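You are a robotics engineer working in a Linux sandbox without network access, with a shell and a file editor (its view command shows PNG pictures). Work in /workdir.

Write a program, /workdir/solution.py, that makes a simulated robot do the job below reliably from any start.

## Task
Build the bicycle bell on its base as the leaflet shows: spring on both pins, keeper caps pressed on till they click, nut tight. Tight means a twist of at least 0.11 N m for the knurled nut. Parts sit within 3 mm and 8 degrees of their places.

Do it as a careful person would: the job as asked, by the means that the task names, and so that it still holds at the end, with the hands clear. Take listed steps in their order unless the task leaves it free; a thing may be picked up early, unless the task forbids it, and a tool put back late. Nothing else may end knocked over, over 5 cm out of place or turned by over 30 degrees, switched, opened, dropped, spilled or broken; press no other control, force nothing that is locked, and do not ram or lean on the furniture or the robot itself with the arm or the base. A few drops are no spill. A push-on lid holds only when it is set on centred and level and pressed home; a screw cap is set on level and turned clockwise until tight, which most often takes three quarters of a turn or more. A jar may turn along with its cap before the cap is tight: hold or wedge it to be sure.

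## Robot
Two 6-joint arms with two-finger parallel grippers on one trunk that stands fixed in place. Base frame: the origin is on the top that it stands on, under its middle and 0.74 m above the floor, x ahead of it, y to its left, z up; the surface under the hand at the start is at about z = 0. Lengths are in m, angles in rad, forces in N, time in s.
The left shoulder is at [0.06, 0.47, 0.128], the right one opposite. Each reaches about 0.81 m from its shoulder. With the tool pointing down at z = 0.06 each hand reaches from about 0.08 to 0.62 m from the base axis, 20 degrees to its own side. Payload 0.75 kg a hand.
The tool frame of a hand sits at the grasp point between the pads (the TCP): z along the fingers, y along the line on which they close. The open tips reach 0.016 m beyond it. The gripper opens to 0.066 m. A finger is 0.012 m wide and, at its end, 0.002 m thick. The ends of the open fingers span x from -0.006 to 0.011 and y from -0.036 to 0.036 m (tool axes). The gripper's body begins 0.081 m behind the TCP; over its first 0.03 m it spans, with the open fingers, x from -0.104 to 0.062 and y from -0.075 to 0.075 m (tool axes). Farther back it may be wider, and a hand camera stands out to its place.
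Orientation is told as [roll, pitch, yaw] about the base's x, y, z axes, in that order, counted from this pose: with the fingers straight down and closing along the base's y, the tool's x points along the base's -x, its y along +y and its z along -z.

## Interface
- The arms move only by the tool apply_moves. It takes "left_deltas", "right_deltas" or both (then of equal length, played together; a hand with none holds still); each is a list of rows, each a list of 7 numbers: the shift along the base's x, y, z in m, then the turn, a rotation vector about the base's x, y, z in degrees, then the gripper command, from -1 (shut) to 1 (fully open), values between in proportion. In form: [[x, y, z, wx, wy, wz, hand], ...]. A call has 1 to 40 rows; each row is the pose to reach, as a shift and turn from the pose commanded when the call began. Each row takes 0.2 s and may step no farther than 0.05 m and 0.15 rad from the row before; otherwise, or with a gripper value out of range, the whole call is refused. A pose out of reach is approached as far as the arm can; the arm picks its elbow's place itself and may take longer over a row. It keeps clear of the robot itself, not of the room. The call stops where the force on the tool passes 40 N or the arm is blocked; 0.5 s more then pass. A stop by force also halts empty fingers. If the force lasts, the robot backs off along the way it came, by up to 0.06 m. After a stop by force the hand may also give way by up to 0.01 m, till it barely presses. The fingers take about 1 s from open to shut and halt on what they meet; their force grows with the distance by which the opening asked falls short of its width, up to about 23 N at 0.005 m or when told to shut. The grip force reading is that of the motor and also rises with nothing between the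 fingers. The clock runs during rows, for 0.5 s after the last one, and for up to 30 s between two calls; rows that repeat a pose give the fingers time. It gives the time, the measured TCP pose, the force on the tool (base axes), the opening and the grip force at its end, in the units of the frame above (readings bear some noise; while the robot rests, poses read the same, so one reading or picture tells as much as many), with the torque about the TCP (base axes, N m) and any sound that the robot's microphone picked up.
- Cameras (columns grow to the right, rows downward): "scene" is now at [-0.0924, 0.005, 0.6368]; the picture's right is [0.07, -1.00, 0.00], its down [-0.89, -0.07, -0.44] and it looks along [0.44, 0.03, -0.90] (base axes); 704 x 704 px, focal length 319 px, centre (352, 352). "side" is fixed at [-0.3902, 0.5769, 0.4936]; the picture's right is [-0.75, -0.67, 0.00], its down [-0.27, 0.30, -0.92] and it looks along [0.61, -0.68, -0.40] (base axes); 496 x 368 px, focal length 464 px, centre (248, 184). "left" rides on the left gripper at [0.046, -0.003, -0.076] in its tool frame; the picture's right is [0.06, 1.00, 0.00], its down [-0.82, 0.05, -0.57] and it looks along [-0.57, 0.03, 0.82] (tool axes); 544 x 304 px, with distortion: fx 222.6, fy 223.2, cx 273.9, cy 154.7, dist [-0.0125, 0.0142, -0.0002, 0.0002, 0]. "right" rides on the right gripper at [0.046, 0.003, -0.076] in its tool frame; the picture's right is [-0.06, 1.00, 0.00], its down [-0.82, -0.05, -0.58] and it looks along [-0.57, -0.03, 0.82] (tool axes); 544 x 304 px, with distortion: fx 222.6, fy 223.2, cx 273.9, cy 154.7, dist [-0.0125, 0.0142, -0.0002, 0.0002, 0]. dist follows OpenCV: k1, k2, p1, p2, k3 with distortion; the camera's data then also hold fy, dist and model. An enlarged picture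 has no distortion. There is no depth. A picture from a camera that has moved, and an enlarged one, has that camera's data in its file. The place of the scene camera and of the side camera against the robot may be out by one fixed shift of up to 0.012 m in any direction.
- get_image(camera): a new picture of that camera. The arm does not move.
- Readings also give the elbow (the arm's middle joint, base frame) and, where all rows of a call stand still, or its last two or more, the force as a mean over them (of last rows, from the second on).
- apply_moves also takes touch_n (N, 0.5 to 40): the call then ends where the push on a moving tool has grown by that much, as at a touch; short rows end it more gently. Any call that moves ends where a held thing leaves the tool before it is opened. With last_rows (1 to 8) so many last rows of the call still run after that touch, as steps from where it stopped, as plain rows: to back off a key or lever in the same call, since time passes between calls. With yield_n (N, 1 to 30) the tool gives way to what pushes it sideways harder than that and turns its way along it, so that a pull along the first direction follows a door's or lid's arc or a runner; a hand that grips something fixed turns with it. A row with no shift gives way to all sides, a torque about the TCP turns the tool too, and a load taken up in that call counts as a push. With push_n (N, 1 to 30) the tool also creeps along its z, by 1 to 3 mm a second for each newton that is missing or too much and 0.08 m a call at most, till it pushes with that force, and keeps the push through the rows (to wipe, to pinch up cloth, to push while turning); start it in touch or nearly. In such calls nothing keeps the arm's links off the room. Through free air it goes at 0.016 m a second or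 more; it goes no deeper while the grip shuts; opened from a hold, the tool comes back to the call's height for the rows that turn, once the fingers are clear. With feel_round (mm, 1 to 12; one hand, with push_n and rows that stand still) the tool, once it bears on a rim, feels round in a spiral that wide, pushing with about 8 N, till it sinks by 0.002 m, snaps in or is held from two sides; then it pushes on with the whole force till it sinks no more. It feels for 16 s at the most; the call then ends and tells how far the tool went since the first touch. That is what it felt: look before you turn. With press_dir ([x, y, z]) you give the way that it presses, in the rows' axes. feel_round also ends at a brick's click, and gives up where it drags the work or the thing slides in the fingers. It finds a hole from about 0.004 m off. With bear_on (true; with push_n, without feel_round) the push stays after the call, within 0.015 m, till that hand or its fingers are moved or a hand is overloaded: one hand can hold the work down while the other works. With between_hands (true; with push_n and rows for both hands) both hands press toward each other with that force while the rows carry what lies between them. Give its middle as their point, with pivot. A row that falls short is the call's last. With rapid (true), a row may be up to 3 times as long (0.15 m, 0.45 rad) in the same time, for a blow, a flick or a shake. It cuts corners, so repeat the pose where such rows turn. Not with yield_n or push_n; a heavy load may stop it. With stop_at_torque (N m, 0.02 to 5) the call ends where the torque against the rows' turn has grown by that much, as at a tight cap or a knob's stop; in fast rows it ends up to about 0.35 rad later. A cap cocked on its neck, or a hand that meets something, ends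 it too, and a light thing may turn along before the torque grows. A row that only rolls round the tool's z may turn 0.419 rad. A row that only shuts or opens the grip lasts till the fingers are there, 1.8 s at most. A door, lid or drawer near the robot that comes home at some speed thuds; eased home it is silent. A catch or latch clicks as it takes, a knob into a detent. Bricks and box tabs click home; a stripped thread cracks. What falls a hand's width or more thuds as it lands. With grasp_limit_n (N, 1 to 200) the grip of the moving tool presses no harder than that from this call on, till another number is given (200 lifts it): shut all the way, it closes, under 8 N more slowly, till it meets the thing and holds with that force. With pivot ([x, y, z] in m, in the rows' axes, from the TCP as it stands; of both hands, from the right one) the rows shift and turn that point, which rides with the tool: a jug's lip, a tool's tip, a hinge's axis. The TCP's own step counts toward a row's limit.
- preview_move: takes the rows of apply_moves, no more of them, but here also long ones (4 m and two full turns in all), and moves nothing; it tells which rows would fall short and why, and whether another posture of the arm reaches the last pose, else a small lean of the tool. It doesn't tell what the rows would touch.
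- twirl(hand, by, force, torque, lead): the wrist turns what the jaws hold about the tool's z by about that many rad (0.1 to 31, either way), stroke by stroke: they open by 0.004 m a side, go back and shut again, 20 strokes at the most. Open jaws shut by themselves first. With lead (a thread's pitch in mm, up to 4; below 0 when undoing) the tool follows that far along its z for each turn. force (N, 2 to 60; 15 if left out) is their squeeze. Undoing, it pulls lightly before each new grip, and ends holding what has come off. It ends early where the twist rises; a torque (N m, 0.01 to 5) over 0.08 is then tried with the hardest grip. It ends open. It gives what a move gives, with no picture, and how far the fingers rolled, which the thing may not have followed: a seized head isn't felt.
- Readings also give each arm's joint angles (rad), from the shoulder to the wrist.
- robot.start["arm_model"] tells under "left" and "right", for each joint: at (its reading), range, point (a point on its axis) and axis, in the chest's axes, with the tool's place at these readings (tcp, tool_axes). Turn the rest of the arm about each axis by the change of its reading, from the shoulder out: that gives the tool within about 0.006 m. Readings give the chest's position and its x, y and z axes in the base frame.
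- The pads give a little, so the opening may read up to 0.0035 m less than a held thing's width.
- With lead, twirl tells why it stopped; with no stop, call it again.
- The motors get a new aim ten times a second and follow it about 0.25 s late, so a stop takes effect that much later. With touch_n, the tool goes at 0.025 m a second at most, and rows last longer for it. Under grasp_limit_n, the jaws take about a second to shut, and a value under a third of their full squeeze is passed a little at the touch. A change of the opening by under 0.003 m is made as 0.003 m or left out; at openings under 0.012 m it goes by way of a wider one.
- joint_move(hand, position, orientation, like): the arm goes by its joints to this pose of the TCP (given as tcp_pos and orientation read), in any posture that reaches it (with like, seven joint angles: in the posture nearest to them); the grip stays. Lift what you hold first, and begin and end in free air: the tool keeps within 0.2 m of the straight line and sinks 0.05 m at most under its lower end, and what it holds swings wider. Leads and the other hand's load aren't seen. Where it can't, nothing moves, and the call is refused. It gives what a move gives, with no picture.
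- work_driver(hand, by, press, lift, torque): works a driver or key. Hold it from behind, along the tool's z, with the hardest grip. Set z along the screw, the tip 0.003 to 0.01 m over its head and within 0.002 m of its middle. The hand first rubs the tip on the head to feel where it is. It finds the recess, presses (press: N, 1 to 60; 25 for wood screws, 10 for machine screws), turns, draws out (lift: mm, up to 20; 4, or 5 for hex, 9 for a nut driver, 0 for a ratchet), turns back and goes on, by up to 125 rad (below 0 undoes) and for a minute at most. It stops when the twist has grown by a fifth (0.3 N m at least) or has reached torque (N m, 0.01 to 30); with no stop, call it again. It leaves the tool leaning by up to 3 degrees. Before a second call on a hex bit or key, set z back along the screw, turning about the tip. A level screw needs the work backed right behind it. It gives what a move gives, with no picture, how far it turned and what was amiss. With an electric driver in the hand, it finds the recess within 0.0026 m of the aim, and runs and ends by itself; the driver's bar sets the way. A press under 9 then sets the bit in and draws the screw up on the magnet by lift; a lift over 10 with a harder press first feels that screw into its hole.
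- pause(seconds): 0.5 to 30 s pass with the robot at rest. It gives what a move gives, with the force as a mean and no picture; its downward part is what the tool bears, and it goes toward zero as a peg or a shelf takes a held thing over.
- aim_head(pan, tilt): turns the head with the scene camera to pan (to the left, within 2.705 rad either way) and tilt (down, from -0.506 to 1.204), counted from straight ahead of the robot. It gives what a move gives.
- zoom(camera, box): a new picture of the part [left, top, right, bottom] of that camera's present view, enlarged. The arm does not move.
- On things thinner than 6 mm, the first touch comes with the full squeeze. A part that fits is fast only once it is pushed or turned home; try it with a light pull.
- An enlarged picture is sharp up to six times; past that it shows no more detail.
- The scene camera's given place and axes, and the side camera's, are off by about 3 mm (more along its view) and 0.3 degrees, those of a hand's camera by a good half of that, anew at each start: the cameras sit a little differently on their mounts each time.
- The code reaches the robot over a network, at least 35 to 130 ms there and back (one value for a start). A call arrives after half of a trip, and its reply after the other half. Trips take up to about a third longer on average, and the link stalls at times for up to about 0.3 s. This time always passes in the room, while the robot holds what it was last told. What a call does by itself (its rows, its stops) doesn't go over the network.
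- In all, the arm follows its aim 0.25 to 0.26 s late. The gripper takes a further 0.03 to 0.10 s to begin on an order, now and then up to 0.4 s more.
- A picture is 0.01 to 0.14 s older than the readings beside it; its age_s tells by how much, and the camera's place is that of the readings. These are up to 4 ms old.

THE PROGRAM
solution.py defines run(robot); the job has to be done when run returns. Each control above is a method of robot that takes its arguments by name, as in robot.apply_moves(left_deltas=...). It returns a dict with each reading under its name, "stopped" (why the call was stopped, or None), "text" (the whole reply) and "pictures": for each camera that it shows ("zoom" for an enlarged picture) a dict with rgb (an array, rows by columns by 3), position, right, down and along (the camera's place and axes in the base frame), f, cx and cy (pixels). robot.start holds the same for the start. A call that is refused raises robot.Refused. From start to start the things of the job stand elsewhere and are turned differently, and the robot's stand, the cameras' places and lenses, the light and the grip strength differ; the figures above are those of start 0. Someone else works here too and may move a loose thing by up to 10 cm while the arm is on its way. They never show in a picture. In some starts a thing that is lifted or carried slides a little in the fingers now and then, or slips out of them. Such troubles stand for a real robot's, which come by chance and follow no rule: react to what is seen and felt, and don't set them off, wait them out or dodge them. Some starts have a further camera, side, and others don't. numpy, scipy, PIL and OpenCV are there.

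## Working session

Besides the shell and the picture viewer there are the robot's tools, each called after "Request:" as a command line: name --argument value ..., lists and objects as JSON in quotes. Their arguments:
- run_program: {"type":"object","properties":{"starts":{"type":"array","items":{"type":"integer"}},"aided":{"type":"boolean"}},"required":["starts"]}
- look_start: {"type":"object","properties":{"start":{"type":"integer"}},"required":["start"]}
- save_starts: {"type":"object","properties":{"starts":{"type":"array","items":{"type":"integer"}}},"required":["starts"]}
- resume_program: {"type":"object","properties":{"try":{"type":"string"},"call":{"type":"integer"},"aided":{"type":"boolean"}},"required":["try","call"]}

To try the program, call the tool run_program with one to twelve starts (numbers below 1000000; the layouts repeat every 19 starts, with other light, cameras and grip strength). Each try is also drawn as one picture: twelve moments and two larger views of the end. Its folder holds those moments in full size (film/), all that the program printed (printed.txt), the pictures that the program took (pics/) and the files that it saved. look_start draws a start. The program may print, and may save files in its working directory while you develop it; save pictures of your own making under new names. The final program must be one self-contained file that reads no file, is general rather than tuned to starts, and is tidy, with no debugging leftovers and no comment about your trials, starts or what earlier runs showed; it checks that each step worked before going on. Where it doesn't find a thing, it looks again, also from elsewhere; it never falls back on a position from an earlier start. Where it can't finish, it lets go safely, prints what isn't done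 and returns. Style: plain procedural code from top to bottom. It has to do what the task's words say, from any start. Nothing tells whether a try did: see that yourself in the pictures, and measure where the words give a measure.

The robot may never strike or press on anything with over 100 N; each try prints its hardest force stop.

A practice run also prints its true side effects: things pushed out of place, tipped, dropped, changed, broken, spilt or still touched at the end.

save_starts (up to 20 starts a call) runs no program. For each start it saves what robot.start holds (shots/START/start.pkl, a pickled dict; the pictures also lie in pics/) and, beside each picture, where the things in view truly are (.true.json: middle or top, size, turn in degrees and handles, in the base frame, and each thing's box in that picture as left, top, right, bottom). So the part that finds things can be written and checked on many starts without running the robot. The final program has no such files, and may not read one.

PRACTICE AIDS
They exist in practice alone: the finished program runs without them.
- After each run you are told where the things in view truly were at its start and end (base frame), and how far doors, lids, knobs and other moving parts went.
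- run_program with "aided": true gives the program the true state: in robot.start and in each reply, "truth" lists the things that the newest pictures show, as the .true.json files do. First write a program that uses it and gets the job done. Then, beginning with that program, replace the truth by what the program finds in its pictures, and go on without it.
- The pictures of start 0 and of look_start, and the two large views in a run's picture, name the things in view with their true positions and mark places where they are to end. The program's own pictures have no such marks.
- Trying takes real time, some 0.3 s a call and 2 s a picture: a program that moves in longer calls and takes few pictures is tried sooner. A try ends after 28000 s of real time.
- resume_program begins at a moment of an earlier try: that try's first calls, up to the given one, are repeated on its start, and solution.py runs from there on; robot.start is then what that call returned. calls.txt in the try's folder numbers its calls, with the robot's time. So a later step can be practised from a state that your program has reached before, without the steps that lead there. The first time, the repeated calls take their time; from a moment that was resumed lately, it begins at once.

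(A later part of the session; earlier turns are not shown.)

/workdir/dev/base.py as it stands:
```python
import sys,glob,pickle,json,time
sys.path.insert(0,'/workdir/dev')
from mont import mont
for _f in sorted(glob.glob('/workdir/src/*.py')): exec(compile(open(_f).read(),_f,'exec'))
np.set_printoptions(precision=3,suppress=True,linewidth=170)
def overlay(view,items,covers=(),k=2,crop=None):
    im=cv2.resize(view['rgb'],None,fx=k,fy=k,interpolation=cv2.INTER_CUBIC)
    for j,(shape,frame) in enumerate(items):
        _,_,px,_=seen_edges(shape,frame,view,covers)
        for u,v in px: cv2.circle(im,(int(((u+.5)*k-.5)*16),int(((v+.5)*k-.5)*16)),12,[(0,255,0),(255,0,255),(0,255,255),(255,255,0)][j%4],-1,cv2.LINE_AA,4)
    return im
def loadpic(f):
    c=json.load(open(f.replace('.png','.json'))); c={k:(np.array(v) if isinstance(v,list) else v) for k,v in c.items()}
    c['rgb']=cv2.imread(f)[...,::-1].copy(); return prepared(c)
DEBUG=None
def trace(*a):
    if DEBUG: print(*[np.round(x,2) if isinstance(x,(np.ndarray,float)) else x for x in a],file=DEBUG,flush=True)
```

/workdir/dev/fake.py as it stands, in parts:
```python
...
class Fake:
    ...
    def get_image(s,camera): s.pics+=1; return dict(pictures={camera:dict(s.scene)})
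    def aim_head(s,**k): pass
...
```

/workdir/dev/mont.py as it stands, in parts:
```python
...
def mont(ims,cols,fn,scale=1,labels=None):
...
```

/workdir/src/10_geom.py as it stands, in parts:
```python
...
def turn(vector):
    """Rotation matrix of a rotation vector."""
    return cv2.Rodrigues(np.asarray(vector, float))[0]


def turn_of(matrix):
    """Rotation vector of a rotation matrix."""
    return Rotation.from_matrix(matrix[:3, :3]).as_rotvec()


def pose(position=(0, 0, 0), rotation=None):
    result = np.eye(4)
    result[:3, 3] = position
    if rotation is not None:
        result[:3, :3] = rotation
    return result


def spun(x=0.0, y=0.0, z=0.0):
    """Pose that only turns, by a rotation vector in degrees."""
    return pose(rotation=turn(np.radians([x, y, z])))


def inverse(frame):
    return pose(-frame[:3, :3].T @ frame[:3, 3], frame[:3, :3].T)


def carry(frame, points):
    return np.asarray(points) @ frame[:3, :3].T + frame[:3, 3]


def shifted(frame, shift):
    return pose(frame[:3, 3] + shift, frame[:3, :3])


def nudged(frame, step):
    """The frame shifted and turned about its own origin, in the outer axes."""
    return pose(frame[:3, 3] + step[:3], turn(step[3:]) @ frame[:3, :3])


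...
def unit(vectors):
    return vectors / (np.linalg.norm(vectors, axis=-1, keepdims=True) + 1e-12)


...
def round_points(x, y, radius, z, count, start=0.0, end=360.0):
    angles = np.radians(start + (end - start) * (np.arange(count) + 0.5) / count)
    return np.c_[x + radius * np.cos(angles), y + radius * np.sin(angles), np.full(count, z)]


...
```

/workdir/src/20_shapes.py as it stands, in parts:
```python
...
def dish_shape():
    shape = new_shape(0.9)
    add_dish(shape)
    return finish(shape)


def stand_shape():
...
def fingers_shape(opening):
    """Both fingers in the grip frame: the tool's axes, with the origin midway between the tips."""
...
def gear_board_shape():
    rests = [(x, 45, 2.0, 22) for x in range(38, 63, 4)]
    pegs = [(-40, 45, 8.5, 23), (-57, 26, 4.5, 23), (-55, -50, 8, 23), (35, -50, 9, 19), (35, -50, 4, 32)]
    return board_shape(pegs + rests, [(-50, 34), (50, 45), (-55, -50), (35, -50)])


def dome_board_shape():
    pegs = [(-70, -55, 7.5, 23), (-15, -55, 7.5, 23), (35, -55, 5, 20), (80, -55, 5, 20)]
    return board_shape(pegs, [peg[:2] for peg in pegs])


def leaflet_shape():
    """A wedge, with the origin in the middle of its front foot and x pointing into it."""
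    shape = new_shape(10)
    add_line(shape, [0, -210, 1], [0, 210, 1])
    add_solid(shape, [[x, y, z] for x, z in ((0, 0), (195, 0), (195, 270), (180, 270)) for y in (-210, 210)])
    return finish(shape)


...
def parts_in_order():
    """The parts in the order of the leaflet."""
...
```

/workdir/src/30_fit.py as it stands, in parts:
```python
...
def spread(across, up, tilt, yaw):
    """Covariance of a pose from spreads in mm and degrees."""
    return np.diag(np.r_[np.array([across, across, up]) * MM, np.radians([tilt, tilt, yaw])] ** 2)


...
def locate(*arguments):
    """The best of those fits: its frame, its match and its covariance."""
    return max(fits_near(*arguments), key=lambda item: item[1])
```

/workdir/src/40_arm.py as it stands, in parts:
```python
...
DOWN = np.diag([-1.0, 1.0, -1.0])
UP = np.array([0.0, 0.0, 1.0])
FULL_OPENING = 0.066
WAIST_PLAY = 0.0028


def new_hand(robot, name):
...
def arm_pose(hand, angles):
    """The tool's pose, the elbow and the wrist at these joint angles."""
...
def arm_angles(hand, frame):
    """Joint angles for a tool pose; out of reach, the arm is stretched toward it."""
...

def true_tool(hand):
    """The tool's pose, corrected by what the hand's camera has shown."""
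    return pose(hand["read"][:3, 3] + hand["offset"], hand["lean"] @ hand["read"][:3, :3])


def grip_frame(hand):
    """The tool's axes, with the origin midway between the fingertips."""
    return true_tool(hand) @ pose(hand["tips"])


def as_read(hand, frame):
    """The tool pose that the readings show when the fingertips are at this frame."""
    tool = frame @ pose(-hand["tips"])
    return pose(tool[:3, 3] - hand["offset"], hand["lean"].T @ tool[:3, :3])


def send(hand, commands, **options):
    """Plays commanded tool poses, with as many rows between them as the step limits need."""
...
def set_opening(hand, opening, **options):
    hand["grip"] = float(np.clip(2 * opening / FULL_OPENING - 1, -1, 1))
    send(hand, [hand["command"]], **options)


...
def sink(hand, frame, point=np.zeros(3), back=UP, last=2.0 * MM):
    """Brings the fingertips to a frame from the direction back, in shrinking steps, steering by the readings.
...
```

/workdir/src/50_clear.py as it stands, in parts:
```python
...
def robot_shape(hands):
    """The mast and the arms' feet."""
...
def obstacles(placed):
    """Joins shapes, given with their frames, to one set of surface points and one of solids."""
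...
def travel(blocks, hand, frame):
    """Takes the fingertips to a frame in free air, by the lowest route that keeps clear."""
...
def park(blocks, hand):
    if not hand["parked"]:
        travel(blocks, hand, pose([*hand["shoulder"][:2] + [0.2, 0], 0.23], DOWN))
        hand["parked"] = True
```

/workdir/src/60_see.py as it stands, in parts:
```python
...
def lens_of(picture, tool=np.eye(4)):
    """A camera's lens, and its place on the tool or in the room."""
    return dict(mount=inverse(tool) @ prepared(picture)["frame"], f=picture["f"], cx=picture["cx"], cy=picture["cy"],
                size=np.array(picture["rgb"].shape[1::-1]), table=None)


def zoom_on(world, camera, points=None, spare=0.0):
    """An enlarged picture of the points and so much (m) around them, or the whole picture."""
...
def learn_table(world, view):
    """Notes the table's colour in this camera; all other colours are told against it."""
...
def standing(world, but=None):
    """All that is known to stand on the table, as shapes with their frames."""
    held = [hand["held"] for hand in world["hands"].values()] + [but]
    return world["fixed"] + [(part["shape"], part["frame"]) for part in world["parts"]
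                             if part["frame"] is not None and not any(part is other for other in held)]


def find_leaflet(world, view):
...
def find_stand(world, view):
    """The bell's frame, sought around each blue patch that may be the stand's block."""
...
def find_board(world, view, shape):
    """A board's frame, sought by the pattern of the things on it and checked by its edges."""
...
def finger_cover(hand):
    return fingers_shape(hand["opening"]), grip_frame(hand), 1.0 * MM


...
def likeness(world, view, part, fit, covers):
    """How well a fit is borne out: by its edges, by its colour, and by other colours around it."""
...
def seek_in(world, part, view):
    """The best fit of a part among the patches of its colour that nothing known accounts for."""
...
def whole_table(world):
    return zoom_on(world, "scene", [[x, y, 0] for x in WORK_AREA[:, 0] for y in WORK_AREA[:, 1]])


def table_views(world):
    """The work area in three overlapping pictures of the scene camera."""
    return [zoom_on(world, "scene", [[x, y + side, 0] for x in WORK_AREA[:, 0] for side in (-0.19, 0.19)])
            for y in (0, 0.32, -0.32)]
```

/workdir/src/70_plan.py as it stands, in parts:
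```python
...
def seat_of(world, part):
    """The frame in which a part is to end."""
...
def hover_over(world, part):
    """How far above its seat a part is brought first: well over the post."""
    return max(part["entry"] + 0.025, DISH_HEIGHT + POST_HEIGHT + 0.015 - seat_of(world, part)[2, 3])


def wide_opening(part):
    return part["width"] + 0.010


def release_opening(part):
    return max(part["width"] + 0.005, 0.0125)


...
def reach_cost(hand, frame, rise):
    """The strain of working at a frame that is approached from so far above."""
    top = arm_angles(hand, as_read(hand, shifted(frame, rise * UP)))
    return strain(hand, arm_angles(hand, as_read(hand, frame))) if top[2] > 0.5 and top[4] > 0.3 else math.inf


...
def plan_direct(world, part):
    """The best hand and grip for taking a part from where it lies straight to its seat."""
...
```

View /workdir/start0/pics/000_scene.png

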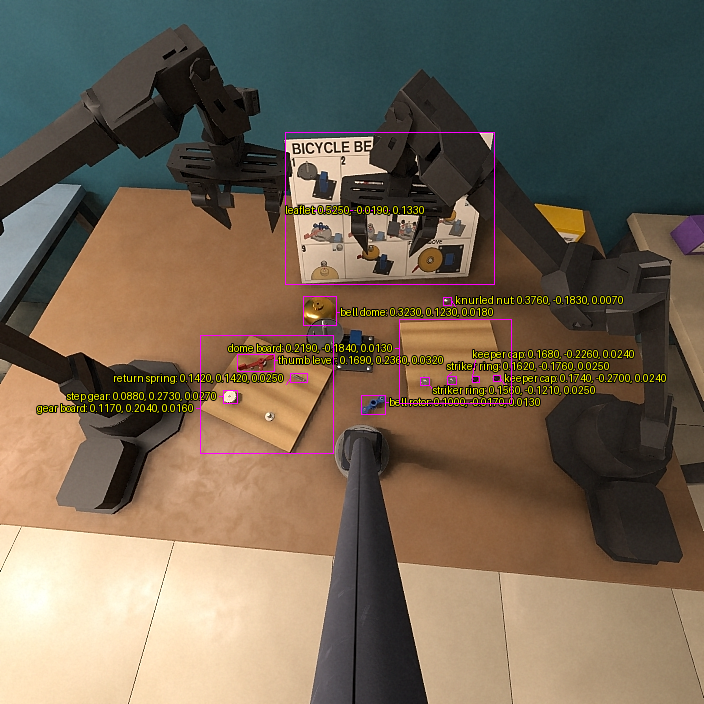

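```bash
cd /workdir
python - <<'EOF'
import re
s=open('src/40_arm.py').read()
s=s.replace('''def true_tool(hand):
    """The tool's pose, corrected by what the hand's camera has shown."""
    return pose(hand["read"][:3, 3] + hand["offset"], hand["lean"] @ hand["read"][:3, :3])
''','''def facing(hand, frame):
    """The turn of the waist toward a frame."""
    return turn(UP * math.atan2(*(frame[:3, 3] - hand["shoulder"])[1::-1]))


def true_tool(hand):
    """The tool's pose, corrected by what the hand's camera has shown."""
    waist = facing(hand, hand["read"])
    return pose(hand["read"][:3, 3] + hand["offset"], waist @ hand["lean"] @ waist.T @ hand["read"][:3, :3])


def correct(hand, seen, true):
    """Mends the hand's pose so that what its camera has shown at one frame lies at the true one."""
    tool, waist = true @ inverse(seen) @ true_tool(hand), facing(hand, hand["read"])
    hand["offset"] = tool[:3, 3] - hand["read"][:3, 3]
    hand["lean"] = waist.T @ tool[:3, :3] @ hand["read"][:3, :3].T @ waist
''')
s=s.replace('''    tool = frame @ pose(-hand["tips"])
    return pose(tool[:3, 3] - hand["offset"], hand["lean"].T @ tool[:3, :3])
''','''    tool = shifted(frame @ pose(-hand["tips"]), -hand["offset"])
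    waist = facing(hand, tool)
    return pose(tool[:3, 3], waist @ hand["lean"].T @ waist.T @ tool[:3, :3])
''')
s=s.replace('''WAIST_PLAY = 0.0028
''','''WAIST_PLAY = 0.0028
JOINT_PLAY = np.array([0.0, 0.015, 0.009, 0.0, 0.004, 0.0])
''')
s+='''

def rise(hand, distance, way=UP):
    """Draws the hand straight back. The joints' play is taken up first, or the tool would swing aside."""
    start, angles = grip_frame(hand), arm_angles(hand, hand["read"])
    senses = np.clip((arm_angles(hand, shifted(hand["read"], MM * way)) - angles) / (0.3 * MM), -1, 1)
    play = gap(hand["read"], arm_pose(hand, angles + 2 * JOINT_PLAY * senses)[0])
    step, lead = play + np.r_[2 * MM * way, 0, 0, 0], hand["lead"]
    for _ in range(14):
        send(hand, [nudged(hand["command"], step)] * 2)
        moved = grip_frame(hand)[:3, 3] - start[:3, 3]
        done = moved @ way
        trace('   rise', moved * 1e3, np.degrees(gap(start, grip_frame(hand))[3:]), hand['reply'][hand['name'] + '_ft_force'])
        if done > distance - 2 * MM:
            break
        step = np.r_[min(distance - done, max(3 * MM, 0.8 * done)) * way - 0.7 * (moved - done * way), 0, 0, 0]
    hand["lead"] = np.clip(gap(hand["read"], hand["command"]), -0.06, 0.06)
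    return done > 0.6 * distance


def press(hand, force, rows=6, **options):
    """Lets the tool creep down until it pushes with this force. Gives how far it sank."""
    start = hand["read"][2, 3]
    send(hand, [hand["command"]] * rows, push_n=force, press_dir=[0, 0, -1], **options)
    hand["command"] = nudged(hand["read"], hand["lead"])
    trace('   press', force, (start - hand["read"][2, 3]) * 1e3, hand['reply']['text'])
    return start - hand["read"][2, 3]
'''
open('src/40_arm.py','w').write(s)
EOF
cat > src/80_act.py <<'EOF'

# ---------------------------------------------------------------- looking with the hands

def spread_in(frame, origin, sigmas):
    """Covariance of a pose at origin, from spreads in mm and degrees along and about the axes of a frame."""
    axes = frame[:3, :3]
    mix = np.block([[axes, np.cross(axes.T, origin - frame[:3, 3]).T], [np.zeros((3, 3)), axes]])
    return mix @ np.diag(np.r_[np.array(sigmas[:3]) * MM, np.radians(sigmas[3:])] ** 2) @ mix.T


def hand_covers(world, hand, but=None):
    """All that may hide something near the bell from a hand's camera."""
    covers = [finger_cover(hand)] + [(part["shape"], part["frame"], 0.4 * MM) for part in world["parts"]
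                                     if part["built"] and part is not but]
    if hand["held"] and hand["held"] is not but:
        covers.append((hand["held"]["shape"], grip_frame(hand) @ hand["hold"], MM))
    return covers


def sight_fingers(world, hand):
    """Finds where the fingertips lie before the hand's camera."""
    frame, shape = grip_frame(hand), fingers_shape(hand["opening"])
    view = zoom_on(world, hand["name"], carry(frame, shape["points"]), 8 * MM)
    seen, match, _ = locate(shape, [frame], [view], spread(3, 3, 0.2, 0.2), 6 * MM)
    trace_view('fingers', view, [(shape, seen)])
    trace('fingers', match, carry(inverse(true_tool(hand)), seen[:3, 3]) * 1e3)
    if match > 0.3:
        hand["tips"] = carry(inverse(true_tool(hand)), seen[:3, 3])
    return match > 0.3


def sight_bell(world, hand, rough):
    """Fits the bell's base in a hand's camera, and mends the hand's pose by it."""
    bell, pivot = world["bell"], grip_frame(hand)
    if rough:
        view = zoom_on(world, hand["name"], carry(bell, [[0, 0, 0], [0.07, 0, -0.03]]), 0.06)
        guesses = [nudged(bell, np.r_[0, 0, up, 0, 0, 0]) for up in (0, 0.008, -0.008)]
        seen, match, _ = locate(world["stand"], guesses, [view], spread(10, 8, 3, 3), 0.03, hand_covers(world, hand))
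        trace_view('stand', view, [(world["stand"], seen)], hand_covers(world, hand))
        trace('  stand', match, gap(bell, seen) * [1e3, 1e3, 1e3, 57.3, 57.3, 57.3])
        if match < 0.2:
            return False
        correct(hand, seen, bell)
    view = zoom_on(world, hand["name"], carry(bell, round_points(0, 0, 0.037, 0, 16).tolist() + [[0, 0, POST_HEIGHT]]), 4 * MM)
    seen, match, _ = locate(world["dish"], [bell], [view], spread(2, 2, 1, 1), 3 * MM, hand_covers(world, hand))
    trace_view('dish', view, [(world["dish"], seen)], hand_covers(world, hand))
    trace('  dish', match, gap(bell, seen) * [1e3, 1e3, 1e3, 57.3, 57.3, 57.3])
    if match > 0.2:
        correct(hand, seen, bell)
    trace('  hand', hand['offset'] * 1e3, np.degrees(turn_of(hand['lean'])))
    return match > 0.2


def sight_part(world, hand, part, covariance, reach, covers, turns=(0,)):
    """Fits a part near its known frame in a hand's camera. Gives the frame and the likeness."""
    view = zoom_on(world, hand["name"], carry(part["frame"], part["corners"]), reach + 3 * MM)
    fit = locate(part["shape"], [part["frame"] @ spun(z=yaw) for yaw in turns], [view], covariance, reach, covers)
    trace_view(part['kind'], view, [(part["shape"], fit[0])], covers)
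    trace('  part', part['name'], fit[1], gap(part['frame'], fit[0]) * [1e3, 1e3, 1e3, 57.3, 57.3, 57.3])
    return fit[0], fit[1]


def sight_held(world, hand):
    """Measures how the part lies between the fingers."""
    part, frame = hand["held"], grip_frame(hand)
    part["frame"] = frame @ hand["hold"]
    covariance = spread_in(frame, part["frame"][:3, 3], (1.5, 0.6, 1.0, 1.5, 4, 4))
    seen, match = sight_part(world, hand, part, covariance, 2.5 * MM, [finger_cover(hand)])
    if match > 0.25:
        part["frame"], hand["hold"] = seen, inverse(frame) @ seen
    return match > 0.25


# ---------------------------------------------------------------- taking and placing

def grips(hand, part):
    return part["width"] - 4 * MM < hand["opening"] < part["width"] + 1.5 * MM


def bring(world, hand, frame, but=None):
    for other in world["hands"].values():
        if other is not hand:
            park(obstacles(standing(world)), other)
    return travel(obstacles(standing(world, but)), hand, frame)


def pick(world, part, plan):
    hand, grip, back = plan["hand"], plan["grip"], plan["back"]
    set_opening(hand, wide_opening(part))
    bring(world, hand, shifted(part["frame"] @ grip, (plan["distance"] + 0.02) * back))
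    turns = (0, -6, 6) if part["period"] else (0,)
    for reach, height in ((0.015, plan["distance"]), (4 * MM, 0.014), (2 * MM, 0.0)):
        covers = [finger_cover(hand), (world["stand"], world["bell"], MM)]
        seen, match = sight_part(world, hand, part, spread(reach / MM, min(reach / MM, 6), 1, 3), reach, covers, turns)
        if match < 0.25:
            return False
        part["frame"], turns = seen, (0,)
        beside, short = sink(hand, shifted(seen @ grip, height * back), back=back, last=2 * MM if height == 0 else 5 * MM)
    set_opening(hand, 0.0)
    trace('  shut', hand['opening'] * 1e3, hand['reply']['text'])
    if not grips(hand, part):
        set_opening(hand, wide_opening(part))
        rise(hand, plan["distance"], back)
        return False
    hand["held"], hand["hold"] = part, inverse(grip_frame(hand)) @ part["frame"]
    sight_held(world, hand)
    rise(hand, plan["distance"], back)
    return sight_held(world, hand)


def let_go(hand, distance):
    part = hand["held"]
    part["frame"] = grip_frame(hand) @ hand["hold"]
    set_opening(hand, release_opening(part))
    trace('  open', (grip_frame(hand) @ hand['hold'] - part['frame'])[:3, 3] * 1e3)
    hand["held"] = None
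    rise(hand, distance)


def seat(world, part, plan):
    hand = plan["hand"]

    def aim(height):
        return shifted(seat_of(world, part) @ plan["seat_turn"] @ inverse(hand["hold"]), height * UP)

    def lower(height, last):
        return sink(hand, aim(height), hand["hold"][:3, 3], last=last)

    bring(world, hand, aim(hover_over(world, part) + 0.01))
    for rough, height, last in ((True, part["entry"] + 0.022, 5 * MM), (False, part["entry"] + 0.009, 3 * MM), (False, part["entry"] + 0.001, 2 * MM)):
        if not (sight_held(world, hand) and sight_bell(world, hand, rough)):
            return False
        lower(height, last)
    sight_held(world, hand)
    sight_bell(world, hand, False)
    lower(2 * MM, 2.5 * MM)
    press(hand, 3)
    trace('  seated', gap(aim(0), grip_frame(hand)) * [1e3, 1e3, 1e3, 57.3, 57.3, 57.3])
    sight_held(world, hand)
    sight_bell(world, hand, False)
    trace('  seated', gap(aim(0), grip_frame(hand)) * [1e3, 1e3, 1e3, 57.3, 57.3, 57.3])
    let_go(hand, hover_over(world, part))
    sight_bell(world, hand, True)
    seen, match = sight_part(world, hand, part, spread(2, 2, 3, 5), 3 * MM, hand_covers(world, hand) + [(world["dish"], world["bell"], 0)])
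    trace('  result', gap(seat_of(world, part) @ plan["seat_turn"], seen) * [1e3, 1e3, 1e3, 57.3, 57.3, 57.3])
    part["frame"], part["built"] = seen, True
    return True
EOF
cat > src/90_run.py <<'EOF'

# ---------------------------------------------------------------- the job

def new_world(robot):
    hands = {name: new_hand(robot, name) for name in ("left", "right")}
    lenses = {name: lens_of(robot.start["pictures"][name], hand["read"]) for name, hand in hands.items()}
    return dict(robot=robot, hands=hands, lenses=lenses, shift=np.zeros(3), parts=parts_in_order(), bell=None,
                fixed=[(robot_shape(hands.values()), np.eye(4))], stand=stand_shape(), dish=dish_shape())


def survey(world):
    robot = world["robot"]
    for hand in world["hands"].values():
        park(obstacles(world["fixed"]), hand)
        sight_fingers(world, hand)
    robot.aim_head(pan=0, tilt=1.15)
    world["lenses"]["scene"] = lens_of(robot.get_image(camera="scene")["pictures"]["scene"])
    view = whole_table(world)
    learn_table(world, view)
    leaflet = find_leaflet(world, view)
    if leaflet is not None:
        world["fixed"].append((leaflet_shape(), leaflet))
    bell = find_stand(world, view)
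    if bell is None:
        return False
    world["shift"][2], bell[2, 3] = DISH_HEIGHT - bell[2, 3], DISH_HEIGHT
    world["bell"] = bell
    world["fixed"].append((world["stand"], bell))
    view = whole_table(world)
    for index, shape in enumerate((gear_board_shape(), dome_board_shape())):
        board = find_board(world, view, shape)
        if board is not None:
            world["fixed"].append((shape, board))
            for part in world["parts"]:
                if part["rest"] and part["rest"][0] == index:
                    part["frame"] = board @ pose(np.array(part["rest"][1:]) * MM)
    views = table_views(world)
    for part in world["parts"]:
        if part["frame"] is None:
            frame, like = max((seek_in(world, part, view) for view in views), key=lambda item: item[1])
            part["frame"] = frame if like > 0.3 else None
    return True


def meet_bell(world, hand):
    """Takes a first look at the bell from above, which tells how the hand truly leans."""
    toward = unit((world["bell"][:3, 3] - hand["shoulder"]) * [1, 1, 0])
    frames = [pose(world["bell"][:3, 3] + 0.08 * UP - short * toward, facing(hand, world["bell"])) @ spun(y=-tilt) @ pose(rotation=DOWN)
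              for short, tilt in ((0, 0), (0.02, 12), (0.04, 24), (0.07, 36), (0.1, 48))]
    bring(world, hand, min(frames, key=lambda frame: max(0.5, reach_cost(hand, frame, 0.02))))
    return sight_bell(world, hand, True)
EOF
cat >> dev/base.py <<'EOF'
VIEWS=[0]
def trace_view(name,view,items,covers=()):
    if DEBUG:
        import os; os.makedirs('v',exist_ok=True); VIEWS[0]+=1; trace('  [v%d %s]'%(VIEWS[0],name))
        cv2.imwrite('v/%03d_%s.jpg'%(VIEWS[0],name),overlay(view,items,covers,k=2 if view['rgb'].shape[1]<600 else 1)[...,::-1],[1,88])
        pickle.dump(dict(view={k:view[k] for k in('f','cx','cy','frame','camera')},rgb=cv2.imencode('.png',view['rgb'])[1],frames=[f for _,f in items],covers=[(len(c[0]['points']),c[1],c[2]) for c in covers]),open('v/%03d.pkl'%VIEWS[0],'wb'))
EOF
cat dev/mont.py
cat > solution.py <<'EOF'
exec(open('/workdir/dev/base.py').read())
def run(robot):
    global DEBUG
    DEBUG=open('dbg.txt','w'); t0=time.time()
    w=new_world(robot); survey(w)
    for h in w['hands'].values(): meet_bell(w,h)
    for p in w['parts'][:1]:
        c,pl=plan_direct(w,p); trace('== plan',p['name'],c,pl['hand']['name'],time.time()-t0)
        if not pick(w,p,pl): break
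        if not seat(w,p,pl): break
    print('time',time.time()-t0)
EOF
```

```text
import numpy as np, cv2
def mont(ims,cols,fn,scale=1,labels=None):
    ims=[cv2.resize(i,None,fx=scale,fy=scale,interpolation=cv2.INTER_CUBIC if scale>1 else cv2.INTER_AREA) if scale!=1 else i.copy() for i in ims]
    h=max(i.shape[0] for i in ims);w=max(i.shape[1] for i in ims);rows=-(-len(ims)//cols)
    W=np.zeros((rows*h,cols*w,3),np.uint8)
    for k,i in enumerate(ims):
        i=np.ascontiguousarray(i)
        if labels: cv2.putText(i,str(labels[k]),(3,14),0,.45,(0,255,0),1,cv2.LINE_AA)
        W[k//cols*h:k//cols*h+i.shape[0],k%cols*w:k%cols*w+i.shape[1]]=i
    cv2.imwrite(fn,W[...,::-1])
```

Request:
run_program --starts '[16]' --aided true

```text
start 16: the program ran to its end; ended at 99 s after 106 calls; force stops 0; side effects: none; picture: runs/015_start16/film.png
truly, at the start (base frame, m): thumb lever middle [0.246, 0.211, 0.032], turned -73.0 degrees; return spring middle [0.281, 0.12, 0.025], turned -73.0 degrees; step gear middle [0.159, 0.193, 0.027], turned -73.0 degrees; bell rotor middle [0.135, -0.067, 0.013], turned 154.0 degrees; striker ring middle [0.208, -0.17, 0.025], turned -78.0 degrees; striker ring middle [0.22, -0.224, 0.025], turned -78.0 degrees; bell dome middle [0.082, -0.146, 0.018], turned -90.0 degrees; keeper cap middle [0.231, -0.273, 0.024], turned -78.0 degrees; keeper cap middle [0.24, -0.317, 0.024], turned -78.0 degrees; knurled nut middle [0.187, -0.408, 0.007], turned 100.0 degrees; dome board middle [0.277, -0.227, 0.013], turned -78.0 degrees; gear board middle [0.223, 0.155, 0.016], turned -73.0 degrees; leaflet middle [0.551, -0.099, 0.133], turned -77.0 degrees
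truly, at the end (base frame, m): thumb lever middle [0.211, 0.021, 0.087], turned -93.0 degrees; return spring middle [0.281, 0.12, 0.025], turned -73.0 degrees; step gear middle [0.16, 0.193, 0.027], turned -73.0 degrees; bell rotor middle [0.135, -0.067, 0.013], turned 154.0 degrees; striker ring middle [0.208, -0.17, 0.025], turned -78.0 degrees; striker ring middle [0.22, -0.224, 0.025], turned -78.0 degrees; bell dome middle [0.082, -0.146, 0.018], turned -90.0 degrees; keeper cap middle [0.231, -0.273, 0.024], turned -78.0 degrees; keeper cap middle [0.24, -0.317, 0.024], turned -78.0 degrees; knurled nut middle [0.187, -0.408, 0.007], turned 100.0 degrees; gear board middle [0.224, 0.155, 0.016], turned -73.0 degrees; dome board middle [0.277, -0.227, 0.013], turned -78.0 degrees; leaflet middle [0.551, -0.099, 0.133], turned -77.0 degrees; stock pack middle [0.622, -0.57, 0.03], turned -98.0 degrees
time 89.09315299987793
```

```bash
cd /workdir; cat runs/015_start16/dbg.txt; ls runs/015_start16/v | grep jpg | tr '\n' ' '
```

```text
  travel left 0 0.02 76.98 [116.98 121.52]
  [v1 fingers]
fingers 0.79 [ 2.37 -0.09 18.55]
  travel right 0 0.02 81.52 [198.11 121.52]
  [v2 fingers]
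fingers 0.75 [ 2.51 -0.6  16.91]
stand 0.45
board 3.81 0.46
board 2.44 0.43
board 3.91 0.48
board 3.36 0.11
board 2.9 0.04
board 2.87 0.22
  seek rotor scene [138.65 -68.52  10.  ] 0.67 0.57
  seek dome scene [  82.66 -146.77   10.  ] 2.64 0.58
  seek dome scene [  82.72 -146.73   10.  ] 2.64 0.58
  seek nut scene [198.76 -33.86  10.  ] 0.44 0.34
  seek nut scene [-52.89 414.88  10.  ] 4.46 0.08
  seek nut scene [-33.04 328.79  10.  ] 0.96 0.03
  seek nut scene [ -3.3  353.97  10.  ] 0.27 0.16
  seek nut scene [ -6.92 339.82  10.  ] 0.2 0.05
  seek nut scene [-53.42 336.8   10.  ] 0.19 0.04
  seek nut scene [ 189.85 -405.48   10.  ] 3.23 0.52
  travel left 0 0.02 3.0 [118.03  31.32]
  [v3 stand]
  stand 0.44 [-4.57 11.59 -5.04  0.99  4.01  6.06]
  [v4 dish]
  dish 0.59 [-0.02  0.03 -0.07  0.13  0.01  0.01]
  hand [-1.86 -8.83  4.45] [ 3.45 -2.36 -6.07]
  travel left 0 0.02 3.0 [ 38.21 119.74]
  travel right 0 0.02 3.0 [120.36  28.61]
  [v5 stand]
  stand 0.54 [-9.25  9.07  1.98  2.37  1.66 -3.01]
  [v6 dish]
  dish 0.6 [-0.01 -0.01 -0.09  0.06  0.13 -0.22]
  hand [ 6.11 -3.97 -1.45] [-2.5   1.7   3.23]
== plan lever 0.12 left 36.43
  travel right 0 0.02 3.0 [ 42.46 113.96]
  travel left 0 0.02 3.0 [120.62  37.05]
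  [v7 lever]
  part lever 0.53 [-2.95  1.3   3.06  0.73 -1.55  0.69]
   sink 5.3 [ 0.52  0.72 -8.44] [ 0.33 -0.07 -0.07]
   sink 5.0 [ 0.2   0.22 -4.54] [ 0.32 -0.02 -0.18]
   sink 4.5 [-0.   -0.58  0.16] [ 0.32 -0.02 -0.18]
  [v8 lever]
  part lever 0.6 [-0.31 -0.15  1.31 -0.28 -0.15  0.03]
   sink 6.8 [ -0.32   0.27 -11.93] [-0.02 -0.17 -0.04]
   sink 5.0 [-0.32  0.17 -7.23] [-0.02 -0.17 -0.04]
   sink 5.0 [ 0.08 -0.33 -2.13] [-0.01 -0.17 -0.15]
   sink 2.1 [-0.22  0.27  0.07] [-0.01 -0.17 -0.15]
  [v9 lever]
  part lever 0.63 [ 0.12 -0.18 -0.27  0.02  0.01  0.16]
   sink 5.0 [ 0.16 -0.51 -9.9 ] [-0.   -0.05  0.  ]
   sink 3.5 [-0.3  -0.01 -6.19] [ 0.   -0.16  0.  ]
   sink 2.2 [ 0.2  -0.21 -4.2 ] [ 0.01 -0.16  0.  ]
   sink 2.0 [-0.2   0.29 -2.1 ] [ 0.01 -0.16 -0.11]
   sink 2.1 [-0.44  0.79 -0.4 ] [ 0.   -0.05  0.  ]
  shut 10.1 clock: 61.9
left_tcp_pos: [0.2558, 0.2165, 0.042]
left_orientation: [0.041, -0.009, 1.728]
left_ft_force: [-0.3, -0.1, 10.2]
left_mean force: [-1.32, -0.39, 8.77]
left_ft_torque: [0.06, 0.21, 0.0]
left_gripper_width: 0.0101
left_gripper_force: 32.7
left_joint angles: [0.892, 0.089, 0.0, 2.126, 0.04, 0.956, 2.597]
left_elbow: [0.1139, 0.4031, 0.4219]
right_tcp_pos: [0.2562, -0.4668, 0.2387]
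right_orientation: [0.052, -0.021, -0.056]
right_ft_force: [2.6, 0.2, 0.5]
right_mean force: [1.73, 0.29, 0.77]
right_ft_torque: [-0.01, 0.05, -0.02]
right_gripper_width: 0.0659
right_gripper_force: 0.1
right_joint angles: [-0.037, -0.555, 0.0, 2.046, 0.052, 1.628, 0.021]
right_elbow: [-0.047, -0.466, 0.4141]
left joints allow a turn about the tool's z of: [5.585, -0.349]
chest position: [-0.0001, -0.0, 0.1279]
chest axes: [[1.0, 0.0, 0.0001], [0.0, 1.0, 0.0001], [-0.0001, -0.0001, 1.0]]
head pan, tilt: [0.0, 1.15]
  [v10 lever]
  part lever 0.61 [-0.59 -0.14  0.42 -0.61  0.08  0.71]
   rise [ 0.63 -0.28  1.49] [ 0.07  0.17 -0.22] [-1.6, -2.3, -4.8]
   rise [ 0.78 -0.67  4.41] [-0.21  0.05 -0.24] [-1.0, -0.5, -5.1]
   rise [0.08 0.33 7.91] [-0.21  0.05 -0.24] [-0.3, 0.1, -5.5]
   rise [ 0.88 -0.57 14.51] [-0.21  0.05 -0.24] [-0.4, 0.2, -4.6]
   rise [ 0.07  0.03 26.21] [-0.21  0.05 -0.3 ] [-0.9, -0.8, -5.2]
   rise [ 0.08 -0.09 35.41] [-0.27  0.04 -0.25] [-0.8, -0.5, -5.8]
  [v11 lever]
  part lever 0.59 [-0.04  0.2  -0.23  0.22 -0.04  0.26]
  travel left 0 0.02 3.0 [34.98 22.72]
  [v12 lever]
  part lever 0.55 [-0.15 -0.13  0.24 -0.58 -0.16  0.02]
  [v13 stand]
  stand 0.68 [ 2.29  3.82  1.9   0.8  -1.42 -0.22]
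  [v14 dish]
  dish 0.71 [ 0.04 -0.   -0.   -0.   -0.01 -0.03]
  hand [ -1.29 -11.     2.29] [ 1.85 -2.69 -5.77]
   sink 19.8 [  1.18   0.02 -49.5 ] [ 0.07 -0.07 -0.22]
   sink 14.8 [  0.89   0.26 -34.2 ] [ 0.17 -0.09 -0.05]
   sink 10.2 [  0.49   0.26 -23.8 ] [ 0.17 -0.09 -0.05]
   sink 7.1 [ -0.11   0.26 -16.4 ] [ 0.16 -0.09 -0.05]
   sink 4.9 [  0.08  -0.28 -12.  ] [ 0.05 -0.05 -0.05]
   sink 4.3 [ 0.28 -0.68 -6.5 ] [ 0.06 -0.06 -0.11]
   sink 5.5 [-0.02  0.62 -2.8 ] [ 0.06 -0.06 -0.11]
   sink 2.4 [0.08 0.02 1.1 ] [ 0.06 -0.06 -0.11]
  [v15 lever]
  part lever 0.58 [ 0.09  0.12 -0.29  0.5  -0.19  0.32]
  [v16 dish]
  dish 0.71 [ 0.43  0.28  0.27 -0.07 -0.07  0.53]
  hand [ -1.44 -11.32   2.05] [ 1.79 -2.61 -6.31]
   sink 4.0 [ 0.23 -0.36 -5.37] [-0.41 -0.08  0.62]
   sink 3.0 [ 0.11  0.24 -4.27] [-0.15 -0.03  0.58]
   sink 3.0 [ 0.01  0.14 -1.17] [-0.15 -0.03  0.58]
  [v17 lever]
  part lever 0.54 [ 0.01  0.18 -0.32 -0.22  0.28  0.14]
  [v18 dish]
  dish 0.71 [ 0.09  0.15 -0.3  -0.07  0.06  0.1 ]
  hand [ -1.53 -11.52   2.38] [ 1.86 -2.56 -6.4 ]
   sink 3.2 [-0.69 -0.55 -5.58] [ 0.06 -0.09  0.14]
   sink 2.0 [-0.23 -0.23 -3.68] [ 0.11  0.   -0.15]
   sink 2.0 [-0.34  0.3  -2.88] [ 0.18  0.04 -0.14]
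   sink 2.0 [ 0.06 -0.3  -0.38] [ 0.18  0.04 -0.14]
  [v19 lever]
  part lever 0.51 [-0.06 -0.33  0.35 -0.25  0.24  0.23]
  [v20 dish]
  dish 0.72 [0.12 0.07 0.05 0.04 0.05 0.  ]
  hand [ -1.68 -11.56   2.31] [ 1.9  -2.61 -6.41]
   sink 3.1 [-0.65 -0.38 -5.96] [ 0.29  0.08 -0.26]
   sink 2.5 [ 0.22 -0.52 -4.26] [ 0.19  0.17 -0.04]
   sink 2.5 [ 0.1  -0.36 -1.06] [ 0.08  0.21 -0.04]
   sink 1.1 [ 0.26 -0.23  0.54] [ 0.16  0.06 -0.1 ]
   press 3 2.0 clock: 90.9
left_tcp_pos: [0.2231, 0.0243, 0.0972]
left_orientation: [0.051, -0.031, 1.391]
left_ft_force: [0.0, 2.2, 4.1]
left_mean force: [0.58, -0.32, 7.21]
left_ft_torque: [-0.14, -0.01, -0.01]
left_gripper_width: 0.0101
left_gripper_force: 32.7
left_joint angles: [1.21, 0.487, 0.0, 1.316, 0.028, 1.391, 2.595]
left_elbow: [0.1281, 0.2901, 0.365]
right_tcp_pos: [0.256, -0.4664, 0.2395]
right_orientation: [0.052, -0.024, -0.056]
right_ft_force: [1.6, 0.2, 0.0]
right_mean force: [0.91, -0.23, 0.2]
right_ft_torque: [0.0, -0.01, 0.08]
right_gripper_width: 0.0659
right_gripper_force: 0.0
right_joint angles: [-0.037, -0.559, 0.0, 2.047, 0.052, 1.628, 0.023]
right_elbow: [-0.0479, -0.4659, 0.414]
left joints allow a turn about the tool's z of: [5.585, -0.349]
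chest position: [-0.0001, -0.0, 0.1279]
chest axes: [[1.0, 0.0, 0.0], [0.0, 1.0, 0.0], [0.0, 0.0, 1.0]]
head pan, tilt: [0.0, 1.15]
  seated [ 0.14  0.04 -0.53 -0.16 -0.07 -0.02]
  [v21 lever]
  part lever 0.47 [ 0.01 -0.2   0.41 -0.51  0.23  0.29]
  [v22 dish]
  dish 0.71 [ 0.23  0.05  0.08  0.   -0.03  0.11]
  hand [ -1.85 -11.61   2.23] [ 1.86 -2.61 -6.52]
  seated [-0.02 -0.18 -0.19 -0.66  0.19  0.16]
  open [ 0.05  0.78 -0.  ]
   rise [ 0.69 -2.69  5.51] [-0.29  0.03 -0.02] [-0.5, 4.0, -3.6]
   rise [ 0.36 -1.39  6.1 ] [0.03 0.11 0.  ] [-1.1, 0.9, -3.5]
   rise [-0.14  0.41  8.09] [0.34 0.14 0.02] [-1.3, 0.2, -4.3]
   rise [-0.48  0.42 14.39] [0.37 0.25 0.02] [-0.3, 0.5, -4.2]
   rise [ 0.36 -1.69 26.39] [0.34 0.14 0.02] [0.5, 0.3, -4.2]
   rise [ 0.26 -1.89 46.99] [0.34 0.14 0.02] [-0.2, 0.8, -4.5]
   rise [-0.36 -1.62 67.19] [ 0.23  0.17 -0.1 ] [-0.3, 0.8, -4.3]
  [v23 stand]
  stand 0.68 [-0.52 -0.52 -0.14  0.03 -0.04 -0.43]
  [v24 dish]
  dish 0.71 [-0.01  0.02  0.02 -0.02  0.01 -0.02]
  hand [ -1.46 -11.11   2.34] [ 1.84 -2.6  -6.07]
  [v25 lever]
  part lever 0.51 [-0.1   0.44 -0.37 -0.11 -1.95 -3.84]
  result [-0.14  0.23 -0.57 -0.77 -1.73 -3.69]
001_fingers.jpg 002_fingers.jpg 003_stand.jpg 004_dish.jpg 005_stand.jpg 006_dish.jpg 007_lever.jpg 008_lever.jpg 009_lever.jpg 010_lever.jpg 011_lever.jpg 012_lever.jpg 013_stand.jpg 014_dish.jpg 015_lever.jpg 016_dish.jpg 017_lever.jpg 018_dish.jpg 019_lever.jpg 020_dish.jpg 021_lever.jpg 022_dish.jpg 023_stand.jpg 024_dish.jpg 025_lever.jpg 
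```

```bash
cd /workdir; cat > dev/vm.py <<'EOF'
import sys,glob,cv2
sys.path.insert(0,'/workdir/dev')
from mont import mont
d=glob.glob('/workdir/runs/%s*'%sys.argv[1])[0]; ids=eval(sys.argv[2]); ims=[];L=[]
cols=int(sys.argv[3]) if len(sys.argv)>3 else 3; H=int(sys.argv[4]) if len(sys.argv)>4 else 420
for i in ids:
    f=glob.glob(d+'/v/%03d_*.jpg'%i)
    if not f: continue
    im=cv2.imread(f[0])[...,::-1]; k=min(H/im.shape[0],1.3*H/im.shape[1]); ims.append(cv2.resize(im,None,fx=k,fy=k,interpolation=cv2.INTER_AREA)); L.append(f[0].split('/')[-1][:-4]+' %dx%d'%im.shape[1::-1])
mont(ims,cols,'/tmp/m.png',labels=L)
EOF
python dev/vm.py 015_start16 "[1,3,9,11,20,21,23,25]" 3 400
```

```text
(no output)
```

View /tmp/m.png

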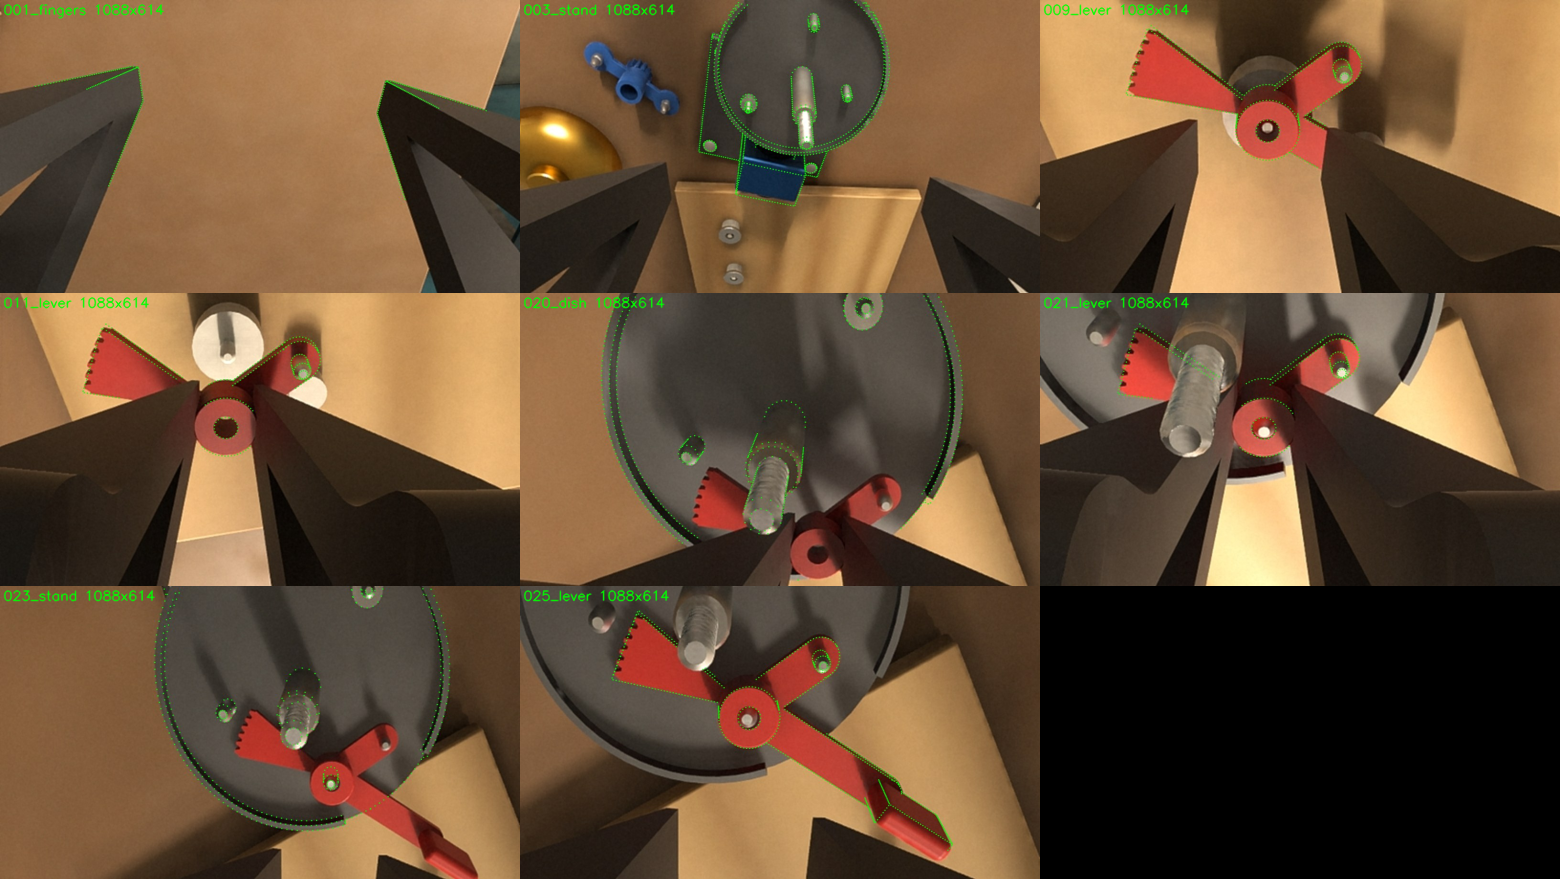

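```bash
cd /workdir; head -12 runs/015_start16/calls.txt | cut -c1-200; tail -2 runs/015_start16/calls.txt | cut -c1-200; wc -l runs/015_start16/calls.txt; ls runs/015_start16; du -sh runs/015_start16; df -h /workdir | tail -1; cat shots/16/pics/000_scene.true.json | head -c 1800
```

```text
1 6.0 s apply_moves
2 6.1 s zoom
3 9.1 s apply_moves
4 9.2 s zoom
5 10.4 s aim_head
6 10.4 s get_image
7 10.5 s zoom
8 10.9 s zoom
9 11.6 s zoom
10 12.4 s zoom
11 12.6 s zoom
12 12.8 s zoom
105 99.0 s zoom
106 99.2 s zoom
106 runs/015_start16/calls.txt
calls.txt
dbg.txt
film
film.png
pics
printed.txt
solution.py
v
28M	runs/015_start16
/dev/vda        252G  2.1G   80G   3% /
{"time_s": 0.0, "things": [{"name": "thumb lever", "centre": [0.246, 0.211, 0.032], "size": [0.055, 0.062, 0.017], "yaw": -73.0, "tilt": 0, "foot_top_z": [0.023, 0.04], "box": [234, 329, 252, 356]}, {"name": "return spring", "centre": [0.281, 0.12, 0.025], "size": [0.04, 0.006, 0.006], "yaw": -73.0, "tilt": 0, "foot_top_z": [0.022, 0.028]}, {"name": "step gear", "centre": [0.159, 0.193, 0.027], "size": [0.025, 0.023, 0.008], "yaw": -73.0, "tilt": 0, "foot_top_z": [0.023, 0.032], "box": [245, 367, 256, 378]}, {"name": "bell rotor", "centre": [0.135, -0.067, 0.013], "size": [0.057, 0.015, 0.026], "yaw": 154.0, "tilt": 0, "foot_top_z": [0.0, 0.026], "box": [356, 358, 367, 380]}, {"name": "striker ring", "centre": [0.208, -0.17, 0.025], "size": [0.018, 0.018, 0.003], "yaw": -78.0, "tilt": 0, "foot_top_z": [0.023, 0.026], "box": [393, 331, 401, 337]}, {"name": "striker ring", "centre": [0.22, -0.224, 0.025], "size": [0.018, 0.018, 0.003], "yaw": -78.0, "tilt": 0, "foot_top_z": [0.023, 0.026], "box": [413, 324, 420, 330]}, {"name": "bell dome", "centre": [0.082, -0.146, 0.018], "size": [0.08, 0.08, 0.035], "yaw": -90.0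, "tilt": 0, "foot_top_z": [0.0, 0.035], "box": [381, 369, 414, 402]}, {"name": "keeper cap", "centre": [0.231, -0.273, 0.024], "size": [0.012, 0.012, 0.008], "yaw": -78.0, "tilt": 0, "foot_top_z": [0.02, 0.028]}, {"name": "keeper cap", "centre": [0.24, -0.317, 0.024], "size": [0.012, 0.012, 0.008], "yaw": -78.0, "tilt": 0, "foot_top_z": [0.02, 0.028]}, {"name": "knurled nut", "centre": [0.187, -0.408, 0.007], "size": [0.016, 0.016, 0.014], "yaw": 100.0, "tilt": 0, "foot_top_z": [0.0, 0.014], "box": [483, 329, 491, 336]}, {"name": "dome board", "centre": [0.277, -0.227, 0.013], "size": [0.21, 0.19, 0.026], "yaw": -78.0, "tilt": 0, "foot_top_z": [0.0, 0.026], "bo
```

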